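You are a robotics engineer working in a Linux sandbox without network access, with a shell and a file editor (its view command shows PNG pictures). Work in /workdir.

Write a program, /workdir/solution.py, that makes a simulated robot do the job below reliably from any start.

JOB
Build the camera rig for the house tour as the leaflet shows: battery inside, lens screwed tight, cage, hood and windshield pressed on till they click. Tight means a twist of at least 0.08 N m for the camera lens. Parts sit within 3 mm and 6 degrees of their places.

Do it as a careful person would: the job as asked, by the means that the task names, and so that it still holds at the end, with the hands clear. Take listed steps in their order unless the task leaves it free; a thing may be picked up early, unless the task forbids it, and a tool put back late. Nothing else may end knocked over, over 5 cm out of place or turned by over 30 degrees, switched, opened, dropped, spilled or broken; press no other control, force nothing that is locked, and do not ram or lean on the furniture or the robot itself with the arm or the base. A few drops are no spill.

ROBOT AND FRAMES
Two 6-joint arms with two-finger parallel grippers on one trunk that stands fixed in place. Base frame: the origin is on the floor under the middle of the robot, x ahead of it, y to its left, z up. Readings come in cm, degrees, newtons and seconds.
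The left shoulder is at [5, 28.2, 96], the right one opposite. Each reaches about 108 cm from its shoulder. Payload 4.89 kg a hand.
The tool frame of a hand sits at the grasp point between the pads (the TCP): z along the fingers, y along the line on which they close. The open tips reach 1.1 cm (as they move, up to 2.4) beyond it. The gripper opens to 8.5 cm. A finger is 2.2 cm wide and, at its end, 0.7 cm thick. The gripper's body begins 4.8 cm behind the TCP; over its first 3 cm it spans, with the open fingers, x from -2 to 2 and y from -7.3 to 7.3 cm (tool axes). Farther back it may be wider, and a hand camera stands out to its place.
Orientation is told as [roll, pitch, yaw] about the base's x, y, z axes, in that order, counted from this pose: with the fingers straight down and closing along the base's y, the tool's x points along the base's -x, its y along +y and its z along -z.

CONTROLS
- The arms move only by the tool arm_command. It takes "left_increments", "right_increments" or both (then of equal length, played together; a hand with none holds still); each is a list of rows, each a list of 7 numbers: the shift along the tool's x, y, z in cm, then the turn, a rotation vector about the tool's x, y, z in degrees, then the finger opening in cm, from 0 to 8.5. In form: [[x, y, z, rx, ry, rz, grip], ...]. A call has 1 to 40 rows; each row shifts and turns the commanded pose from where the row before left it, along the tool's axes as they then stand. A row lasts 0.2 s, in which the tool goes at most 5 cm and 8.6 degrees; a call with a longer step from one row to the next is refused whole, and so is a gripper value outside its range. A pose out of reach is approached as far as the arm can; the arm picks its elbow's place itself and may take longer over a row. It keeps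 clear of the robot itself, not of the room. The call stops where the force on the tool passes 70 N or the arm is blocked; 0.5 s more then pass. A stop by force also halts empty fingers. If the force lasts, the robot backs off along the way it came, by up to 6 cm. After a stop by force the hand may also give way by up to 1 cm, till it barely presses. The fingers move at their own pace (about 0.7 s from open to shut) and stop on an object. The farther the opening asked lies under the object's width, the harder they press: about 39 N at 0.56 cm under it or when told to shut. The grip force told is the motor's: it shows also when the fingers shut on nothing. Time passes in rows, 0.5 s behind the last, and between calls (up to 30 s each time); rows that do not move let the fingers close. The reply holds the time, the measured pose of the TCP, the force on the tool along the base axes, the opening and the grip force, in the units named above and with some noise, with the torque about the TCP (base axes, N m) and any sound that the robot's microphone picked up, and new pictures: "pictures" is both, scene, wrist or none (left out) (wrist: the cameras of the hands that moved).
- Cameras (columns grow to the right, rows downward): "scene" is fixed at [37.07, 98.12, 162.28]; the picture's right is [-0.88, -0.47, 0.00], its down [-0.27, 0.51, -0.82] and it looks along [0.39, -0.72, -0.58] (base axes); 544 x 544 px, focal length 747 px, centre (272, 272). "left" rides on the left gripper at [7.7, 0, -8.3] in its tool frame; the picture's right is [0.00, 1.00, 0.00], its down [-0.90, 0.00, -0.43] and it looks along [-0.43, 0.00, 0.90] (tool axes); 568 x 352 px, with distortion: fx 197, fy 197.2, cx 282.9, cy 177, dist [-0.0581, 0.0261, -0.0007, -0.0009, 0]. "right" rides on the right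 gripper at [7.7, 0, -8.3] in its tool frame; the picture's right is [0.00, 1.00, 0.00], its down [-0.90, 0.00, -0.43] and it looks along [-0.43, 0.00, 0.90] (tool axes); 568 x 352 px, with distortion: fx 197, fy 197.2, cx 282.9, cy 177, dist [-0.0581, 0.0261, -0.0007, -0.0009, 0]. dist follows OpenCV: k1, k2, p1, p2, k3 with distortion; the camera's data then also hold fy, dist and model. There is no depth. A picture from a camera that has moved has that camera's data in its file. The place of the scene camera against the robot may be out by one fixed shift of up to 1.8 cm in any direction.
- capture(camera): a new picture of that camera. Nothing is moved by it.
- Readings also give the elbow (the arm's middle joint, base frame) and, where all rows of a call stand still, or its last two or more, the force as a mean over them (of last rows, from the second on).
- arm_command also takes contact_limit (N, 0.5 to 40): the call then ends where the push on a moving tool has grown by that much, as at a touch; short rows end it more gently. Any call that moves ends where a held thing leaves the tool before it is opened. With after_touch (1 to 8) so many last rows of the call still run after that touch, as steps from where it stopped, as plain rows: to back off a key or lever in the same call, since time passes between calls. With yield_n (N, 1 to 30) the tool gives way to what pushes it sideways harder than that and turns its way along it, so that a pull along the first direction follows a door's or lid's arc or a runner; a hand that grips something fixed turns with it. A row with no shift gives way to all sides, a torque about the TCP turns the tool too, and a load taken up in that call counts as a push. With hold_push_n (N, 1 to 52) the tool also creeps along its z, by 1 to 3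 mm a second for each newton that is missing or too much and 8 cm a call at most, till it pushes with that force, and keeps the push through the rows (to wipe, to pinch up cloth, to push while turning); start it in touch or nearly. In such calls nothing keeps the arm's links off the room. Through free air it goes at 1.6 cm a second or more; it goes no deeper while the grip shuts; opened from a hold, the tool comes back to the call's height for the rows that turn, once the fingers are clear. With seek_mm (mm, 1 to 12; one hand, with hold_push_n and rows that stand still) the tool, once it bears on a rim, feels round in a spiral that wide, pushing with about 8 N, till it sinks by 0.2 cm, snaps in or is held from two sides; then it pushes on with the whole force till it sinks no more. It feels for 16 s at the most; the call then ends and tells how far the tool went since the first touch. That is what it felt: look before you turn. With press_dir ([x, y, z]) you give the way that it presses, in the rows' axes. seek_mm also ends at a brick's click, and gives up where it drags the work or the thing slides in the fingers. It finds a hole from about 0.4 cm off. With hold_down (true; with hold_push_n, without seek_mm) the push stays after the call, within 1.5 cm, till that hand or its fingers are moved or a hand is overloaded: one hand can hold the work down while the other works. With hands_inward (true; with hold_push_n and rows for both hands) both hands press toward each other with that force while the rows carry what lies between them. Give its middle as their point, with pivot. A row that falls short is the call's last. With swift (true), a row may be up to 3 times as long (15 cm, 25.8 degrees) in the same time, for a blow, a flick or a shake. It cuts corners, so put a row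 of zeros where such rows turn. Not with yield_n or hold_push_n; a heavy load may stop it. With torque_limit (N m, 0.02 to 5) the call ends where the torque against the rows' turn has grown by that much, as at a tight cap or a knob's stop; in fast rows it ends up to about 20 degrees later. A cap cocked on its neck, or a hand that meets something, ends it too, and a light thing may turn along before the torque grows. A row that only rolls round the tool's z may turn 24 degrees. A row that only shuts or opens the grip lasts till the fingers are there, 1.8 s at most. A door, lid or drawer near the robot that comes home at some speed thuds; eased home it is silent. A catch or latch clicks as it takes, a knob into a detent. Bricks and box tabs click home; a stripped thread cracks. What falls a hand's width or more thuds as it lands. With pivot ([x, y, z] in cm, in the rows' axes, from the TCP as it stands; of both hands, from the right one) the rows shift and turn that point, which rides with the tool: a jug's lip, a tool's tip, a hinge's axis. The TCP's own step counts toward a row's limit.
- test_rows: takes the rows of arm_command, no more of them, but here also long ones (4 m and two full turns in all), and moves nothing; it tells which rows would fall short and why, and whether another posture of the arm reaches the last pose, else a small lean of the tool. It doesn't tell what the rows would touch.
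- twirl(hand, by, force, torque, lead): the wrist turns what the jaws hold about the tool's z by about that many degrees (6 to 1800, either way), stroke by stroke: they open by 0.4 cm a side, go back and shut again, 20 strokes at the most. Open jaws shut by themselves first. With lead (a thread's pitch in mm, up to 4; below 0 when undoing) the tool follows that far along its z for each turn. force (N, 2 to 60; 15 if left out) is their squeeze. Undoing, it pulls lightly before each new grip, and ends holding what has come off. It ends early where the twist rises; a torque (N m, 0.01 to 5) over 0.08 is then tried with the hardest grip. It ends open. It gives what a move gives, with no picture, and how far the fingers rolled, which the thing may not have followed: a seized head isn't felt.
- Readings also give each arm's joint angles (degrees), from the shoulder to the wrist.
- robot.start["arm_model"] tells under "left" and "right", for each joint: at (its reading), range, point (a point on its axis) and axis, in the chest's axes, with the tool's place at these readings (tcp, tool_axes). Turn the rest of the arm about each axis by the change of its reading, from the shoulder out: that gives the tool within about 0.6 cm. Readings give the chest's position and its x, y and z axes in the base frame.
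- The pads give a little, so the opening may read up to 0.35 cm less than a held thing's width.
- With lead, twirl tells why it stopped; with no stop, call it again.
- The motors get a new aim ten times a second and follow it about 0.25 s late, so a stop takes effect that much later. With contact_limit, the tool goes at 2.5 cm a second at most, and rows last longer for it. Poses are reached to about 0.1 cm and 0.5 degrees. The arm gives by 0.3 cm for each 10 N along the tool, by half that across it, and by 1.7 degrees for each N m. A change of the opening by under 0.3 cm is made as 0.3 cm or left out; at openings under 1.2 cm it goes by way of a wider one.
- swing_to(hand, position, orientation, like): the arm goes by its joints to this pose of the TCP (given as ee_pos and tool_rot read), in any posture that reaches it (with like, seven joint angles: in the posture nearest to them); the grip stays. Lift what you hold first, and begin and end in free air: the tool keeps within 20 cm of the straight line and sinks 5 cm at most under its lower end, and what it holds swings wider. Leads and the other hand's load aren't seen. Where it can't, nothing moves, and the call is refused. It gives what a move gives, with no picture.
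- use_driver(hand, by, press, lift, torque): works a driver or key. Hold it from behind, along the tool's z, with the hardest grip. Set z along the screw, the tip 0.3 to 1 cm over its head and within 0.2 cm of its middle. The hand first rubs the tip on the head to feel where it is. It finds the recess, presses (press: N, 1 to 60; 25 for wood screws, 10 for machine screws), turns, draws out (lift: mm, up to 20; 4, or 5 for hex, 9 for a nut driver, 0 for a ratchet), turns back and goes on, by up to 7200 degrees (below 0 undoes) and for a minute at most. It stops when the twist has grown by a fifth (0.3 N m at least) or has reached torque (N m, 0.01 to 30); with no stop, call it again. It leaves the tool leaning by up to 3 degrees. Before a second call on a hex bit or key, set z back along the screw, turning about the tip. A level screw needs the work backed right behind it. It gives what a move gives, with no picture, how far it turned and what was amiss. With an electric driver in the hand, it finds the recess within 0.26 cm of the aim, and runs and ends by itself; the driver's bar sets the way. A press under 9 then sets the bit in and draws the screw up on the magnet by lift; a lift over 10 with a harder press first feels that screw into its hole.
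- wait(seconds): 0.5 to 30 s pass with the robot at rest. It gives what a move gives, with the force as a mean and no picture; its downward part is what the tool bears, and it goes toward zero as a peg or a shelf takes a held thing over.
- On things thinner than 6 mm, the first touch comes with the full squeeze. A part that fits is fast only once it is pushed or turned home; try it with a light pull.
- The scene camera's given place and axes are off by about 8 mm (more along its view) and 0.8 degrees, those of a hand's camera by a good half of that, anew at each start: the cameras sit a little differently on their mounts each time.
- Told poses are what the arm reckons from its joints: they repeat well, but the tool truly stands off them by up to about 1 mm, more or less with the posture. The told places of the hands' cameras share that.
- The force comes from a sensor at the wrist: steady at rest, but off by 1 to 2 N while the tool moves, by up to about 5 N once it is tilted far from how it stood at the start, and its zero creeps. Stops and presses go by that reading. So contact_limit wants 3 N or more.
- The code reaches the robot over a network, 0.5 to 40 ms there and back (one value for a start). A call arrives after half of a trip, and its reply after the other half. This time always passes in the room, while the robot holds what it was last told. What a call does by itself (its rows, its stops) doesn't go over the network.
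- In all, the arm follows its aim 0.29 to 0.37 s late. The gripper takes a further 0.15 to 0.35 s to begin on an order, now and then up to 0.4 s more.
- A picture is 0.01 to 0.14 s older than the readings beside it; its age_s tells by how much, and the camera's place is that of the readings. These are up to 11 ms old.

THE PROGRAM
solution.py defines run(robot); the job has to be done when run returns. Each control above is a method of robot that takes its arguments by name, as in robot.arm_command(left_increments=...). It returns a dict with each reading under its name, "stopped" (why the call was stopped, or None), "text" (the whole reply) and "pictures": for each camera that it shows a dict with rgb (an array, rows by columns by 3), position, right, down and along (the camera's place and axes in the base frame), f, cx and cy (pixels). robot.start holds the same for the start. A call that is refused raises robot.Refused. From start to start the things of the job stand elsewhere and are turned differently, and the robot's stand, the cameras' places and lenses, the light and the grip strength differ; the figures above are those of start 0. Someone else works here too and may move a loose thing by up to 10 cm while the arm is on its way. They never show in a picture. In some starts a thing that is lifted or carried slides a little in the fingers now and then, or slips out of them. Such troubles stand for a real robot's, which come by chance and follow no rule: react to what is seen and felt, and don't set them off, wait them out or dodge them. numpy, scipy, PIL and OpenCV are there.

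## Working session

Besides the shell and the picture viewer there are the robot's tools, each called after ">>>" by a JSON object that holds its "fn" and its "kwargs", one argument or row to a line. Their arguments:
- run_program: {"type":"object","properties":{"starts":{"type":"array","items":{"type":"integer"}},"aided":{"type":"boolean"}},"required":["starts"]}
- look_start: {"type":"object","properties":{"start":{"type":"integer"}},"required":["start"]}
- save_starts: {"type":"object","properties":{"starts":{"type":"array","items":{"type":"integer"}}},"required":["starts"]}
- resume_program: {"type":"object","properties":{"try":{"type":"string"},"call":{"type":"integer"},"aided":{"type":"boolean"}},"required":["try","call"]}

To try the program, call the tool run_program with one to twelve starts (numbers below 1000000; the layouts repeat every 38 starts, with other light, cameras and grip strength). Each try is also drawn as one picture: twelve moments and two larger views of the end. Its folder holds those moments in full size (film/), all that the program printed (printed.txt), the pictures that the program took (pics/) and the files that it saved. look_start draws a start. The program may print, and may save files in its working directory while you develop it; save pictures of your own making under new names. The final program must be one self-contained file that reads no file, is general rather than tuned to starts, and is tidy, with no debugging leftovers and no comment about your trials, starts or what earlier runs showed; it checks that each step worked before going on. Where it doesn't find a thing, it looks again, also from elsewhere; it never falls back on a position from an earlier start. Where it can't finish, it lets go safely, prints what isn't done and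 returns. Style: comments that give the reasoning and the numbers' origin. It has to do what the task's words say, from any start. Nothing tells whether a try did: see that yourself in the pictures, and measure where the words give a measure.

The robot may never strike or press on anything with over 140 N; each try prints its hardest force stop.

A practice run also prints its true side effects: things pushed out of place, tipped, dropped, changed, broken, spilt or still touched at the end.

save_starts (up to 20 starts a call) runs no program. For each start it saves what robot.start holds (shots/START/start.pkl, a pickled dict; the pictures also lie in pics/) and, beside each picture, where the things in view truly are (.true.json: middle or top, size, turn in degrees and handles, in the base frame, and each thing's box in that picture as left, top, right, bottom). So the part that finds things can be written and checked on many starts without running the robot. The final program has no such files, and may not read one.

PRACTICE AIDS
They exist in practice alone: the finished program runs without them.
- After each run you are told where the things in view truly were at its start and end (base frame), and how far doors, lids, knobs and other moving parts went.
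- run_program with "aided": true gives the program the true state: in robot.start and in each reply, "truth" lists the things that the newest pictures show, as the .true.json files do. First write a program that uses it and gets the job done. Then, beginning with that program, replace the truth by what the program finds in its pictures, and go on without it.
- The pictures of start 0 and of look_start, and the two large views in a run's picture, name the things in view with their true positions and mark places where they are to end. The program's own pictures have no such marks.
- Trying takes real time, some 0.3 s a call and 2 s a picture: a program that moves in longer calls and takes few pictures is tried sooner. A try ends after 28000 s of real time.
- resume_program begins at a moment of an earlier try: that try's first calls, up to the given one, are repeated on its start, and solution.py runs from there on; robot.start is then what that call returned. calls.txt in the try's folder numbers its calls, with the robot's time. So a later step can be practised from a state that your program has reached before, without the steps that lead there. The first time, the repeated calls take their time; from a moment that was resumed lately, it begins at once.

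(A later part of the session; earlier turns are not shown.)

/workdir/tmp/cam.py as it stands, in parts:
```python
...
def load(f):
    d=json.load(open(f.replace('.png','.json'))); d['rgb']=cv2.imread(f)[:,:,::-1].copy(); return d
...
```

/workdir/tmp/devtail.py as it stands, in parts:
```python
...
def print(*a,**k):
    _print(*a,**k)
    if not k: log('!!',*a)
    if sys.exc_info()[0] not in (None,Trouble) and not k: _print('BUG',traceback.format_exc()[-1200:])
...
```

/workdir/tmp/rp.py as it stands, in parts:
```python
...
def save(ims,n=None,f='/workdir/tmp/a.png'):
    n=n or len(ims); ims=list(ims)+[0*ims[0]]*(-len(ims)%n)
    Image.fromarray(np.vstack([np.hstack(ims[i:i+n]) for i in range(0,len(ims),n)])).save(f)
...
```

View /workdir/tmp/a.png

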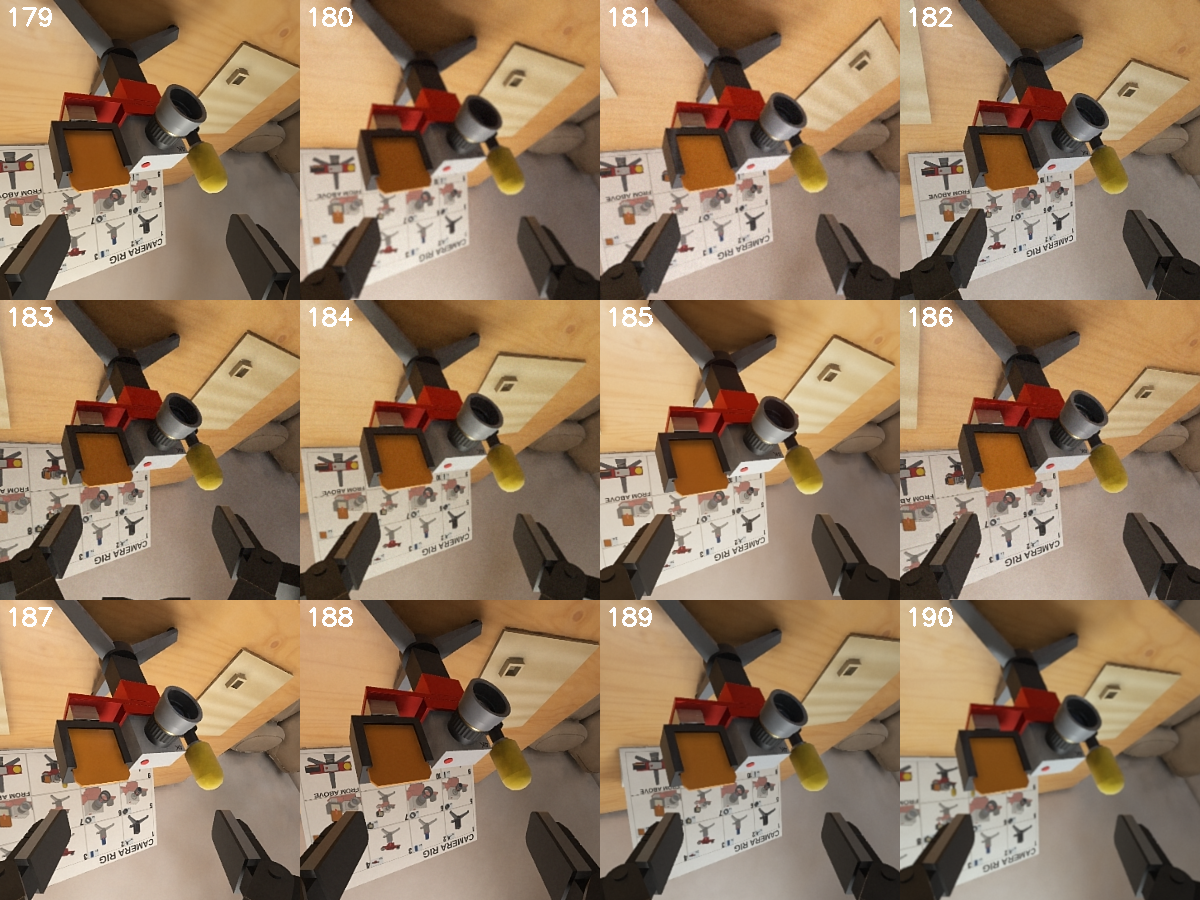

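View /workdir/runs/087_start185/film.png

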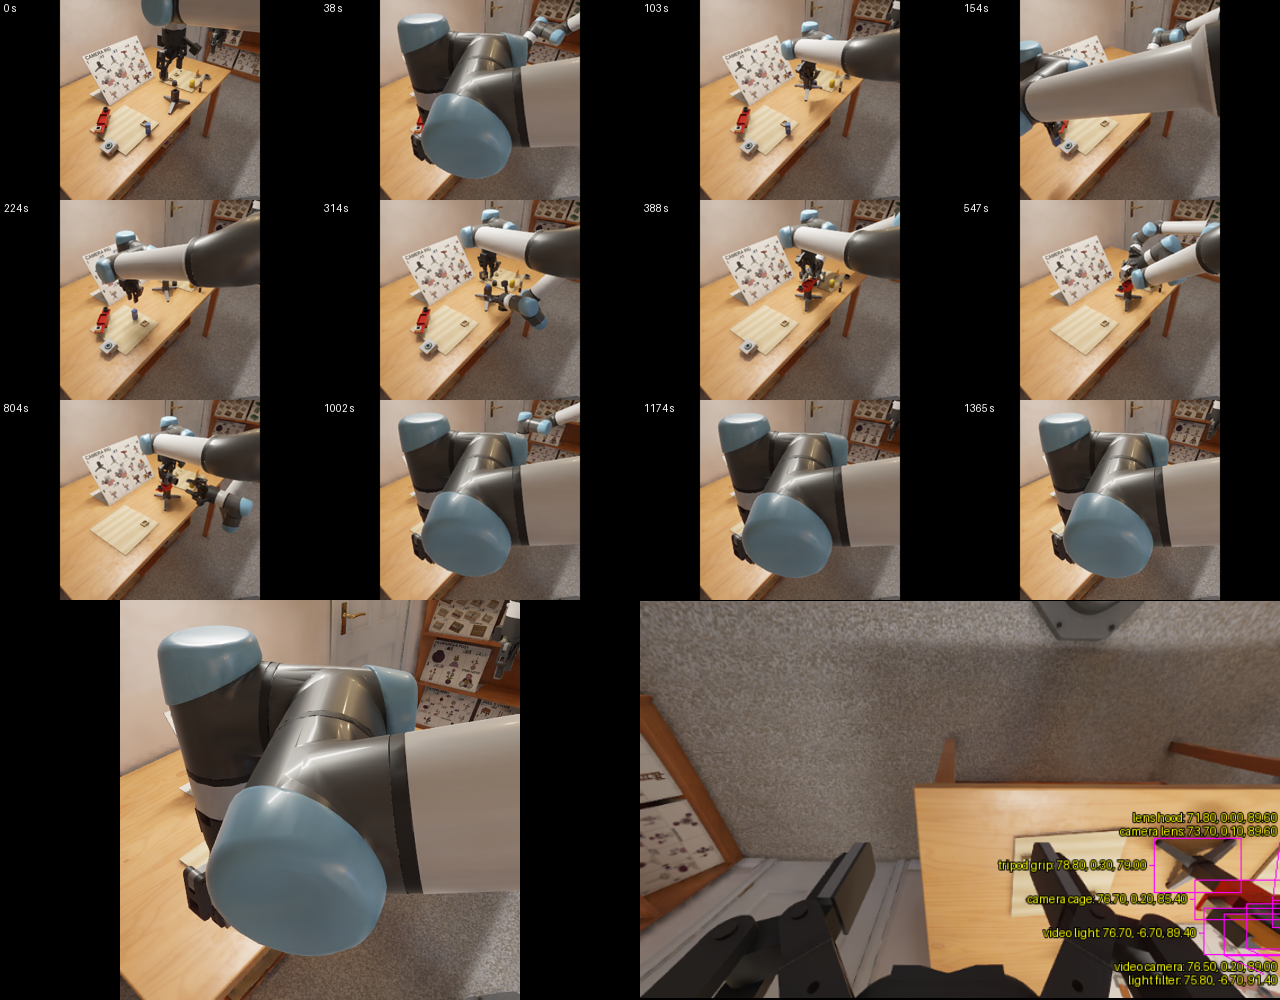

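```bash
cd /workdir && sed -n 30,110p runs/087_start185/calls.txt | cut -c1-120 | paste - - - - ; ls runs/087_start185/pics | grep png | sed -n 14,40p | paste - - - - - -
```

```text
30 50.9 s capture	31 85.4 s arm_command	32 87.6 s arm_command	33 91.9 s arm_command
34 91.9 s capture	35 93.2 s arm_command	36 95.8 s arm_command	37 97.2 s arm_command
38 99.1 s arm_command	39 100.9 s arm_command	40 103.0 s arm_command	41 105.4 s arm_command
42 105.5 s capture	43 107.3 s arm_command	44 109.7 s arm_command	45 110.9 s arm_command
46 114.3 s arm_command	47 114.3 s capture	48 118.1 s arm_command	49 122.8 s arm_command
50 122.8 s capture	51 123.8 s arm_command	52 126.5 s arm_command	53 127.9 s arm_command
54 129.3 s arm_command	55 131.2 s arm_command	56 137.7 s arm_command	57 141.5 s arm_command
58 144.9 s arm_command	59 147.9 s arm_command	60 148.7 s arm_command	61 148.8 s capture
62 153.9 s arm_command	63 157.4 s arm_command	64 158.2 s arm_command	65 159.1 s arm_command
66 162.3 s arm_command	67 162.3 s capture	68 165.0 s arm_command	69 165.0 s capture
70 169.3 s arm_command	71 169.3 s capture	72 172.4 s arm_command	73 172.4 s capture
74 175.9 s arm_command	75 175.9 s capture	76 179.5 s arm_command	77 179.6 s capture
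78 181.8 s arm_command	79 181.8 s capture	80 190.2 s arm_command	81 190.2 s capture
82 194.9 s arm_command	83 194.9 s capture	84 205.1 s arm_command	85 211.7 s arm_command
86 215.3 s arm_command	87 215.3 s capture	88 216.9 s arm_command	89 219.5 s arm_command
90 220.8 s arm_command	91 224.2 s arm_command	92 224.2 s capture	93 227.9 s arm_command
94 230.0 s arm_command	95 234.2 s arm_command	96 234.2 s capture	97 235.7 s arm_command
98 238.3 s arm_command	99 239.7 s arm_command	100 241.6 s arm_command	101 243.9 s arm_command
102 246.2 s arm_command	103 248.7 s arm_command	104 248.7 s capture	105 250.8 s arm_command
106 252.9 s arm_command	107 253.9 s arm_command	108 257.4 s arm_command	109 257.4 s capture
110 262.0 s arm_command			
030_right.png	033_right.png	035_right.png	038_right.png	044_left.png	054_left.png
060_left.png	064_left.png	078_left.png	086_right.png	088_right.png	090_right.png
093_right.png	095_right.png	097_right.png	100_right.png	102_right.png	105_right.png
110_left.png	116_left.png	120_right.png	129_right.png	135_right.png	143_left.png
156_left.png	157_right.png	160_left.png			
```

```bash
cd /workdir && python - <<'EOF'
import glob,cv2,json,numpy as np
from PIL import Image
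ims=[]
for n in ('044_left','054_left','060_left','064_left','078_left','086_right','088_right','090_right'):
    f='/workdir/runs/087_start185/pics/'+n
    a=np.array(Image.open(f+'.png').convert('RGB')).copy()
    j=json.load(open(f+'.json')); print(n,{k:v for k,v in j.items() if k in('position','t','time')})
    cv2.putText(a,n,(5,25),0,0.8,(255,255,255),2); ims.append(a)
Image.fromarray(np.vstack([np.hstack(ims[i:i+2]) for i in (0,2,4,6)])).save('/workdir/tmp/a.png')
EOF
ls runs/087_start185/pics | grep png | sed -n 1,16p | paste - - - - - - - -
```

```text
044_left {'position': [72.85, 7.7, 96.77]}
054_left {'position': [76.17, 7.83, 92.72]}
060_left {'position': [76.13, 7.92, 96.81]}
064_left {'position': [62.22, 21.58, 97.33]}
078_left {'position': [76.12, 7.67, 102.28]}
086_right {'position': [59.06, -41.62, 102.06]}
088_right {'position': [54.08, -9.31, 102.0]}
090_right {'position': [68.42, -18.36, 103.95]}
000_left.png	000_right.png	000_scene.png	004_left.png	006_left.png	009_left.png	011_left.png	014_left.png
016_left.png	019_left.png	023_right.png	025_right.png	028_right.png	030_right.png	033_right.png	035_right.png
```

View /workdir/tmp/a.png

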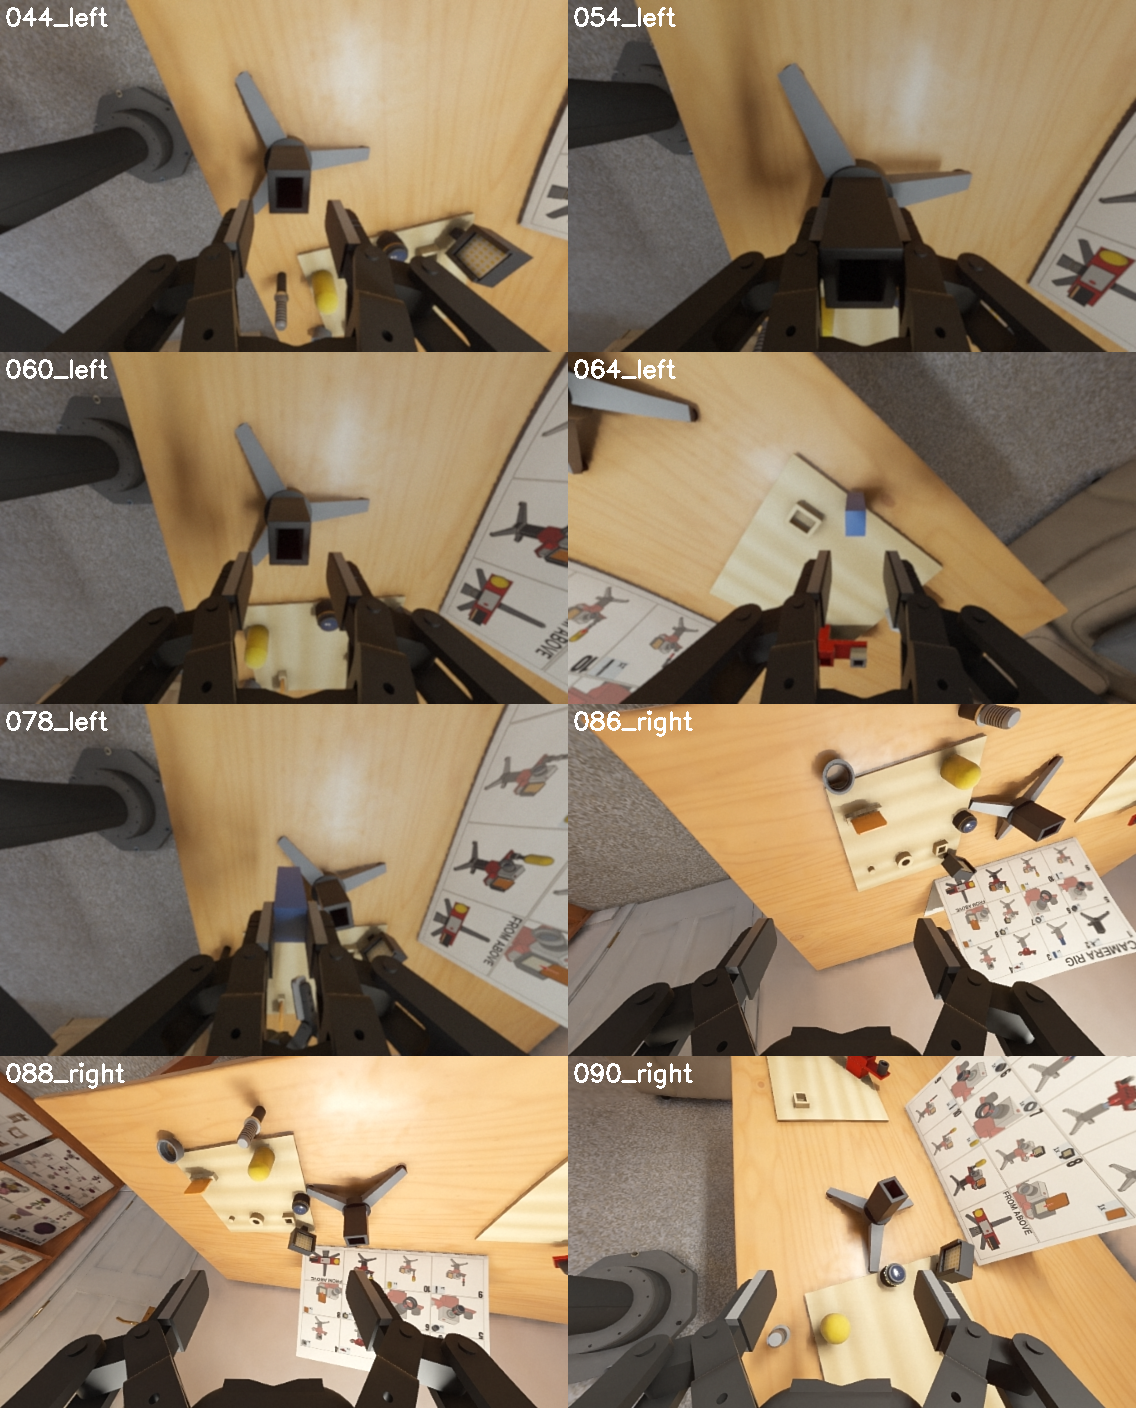

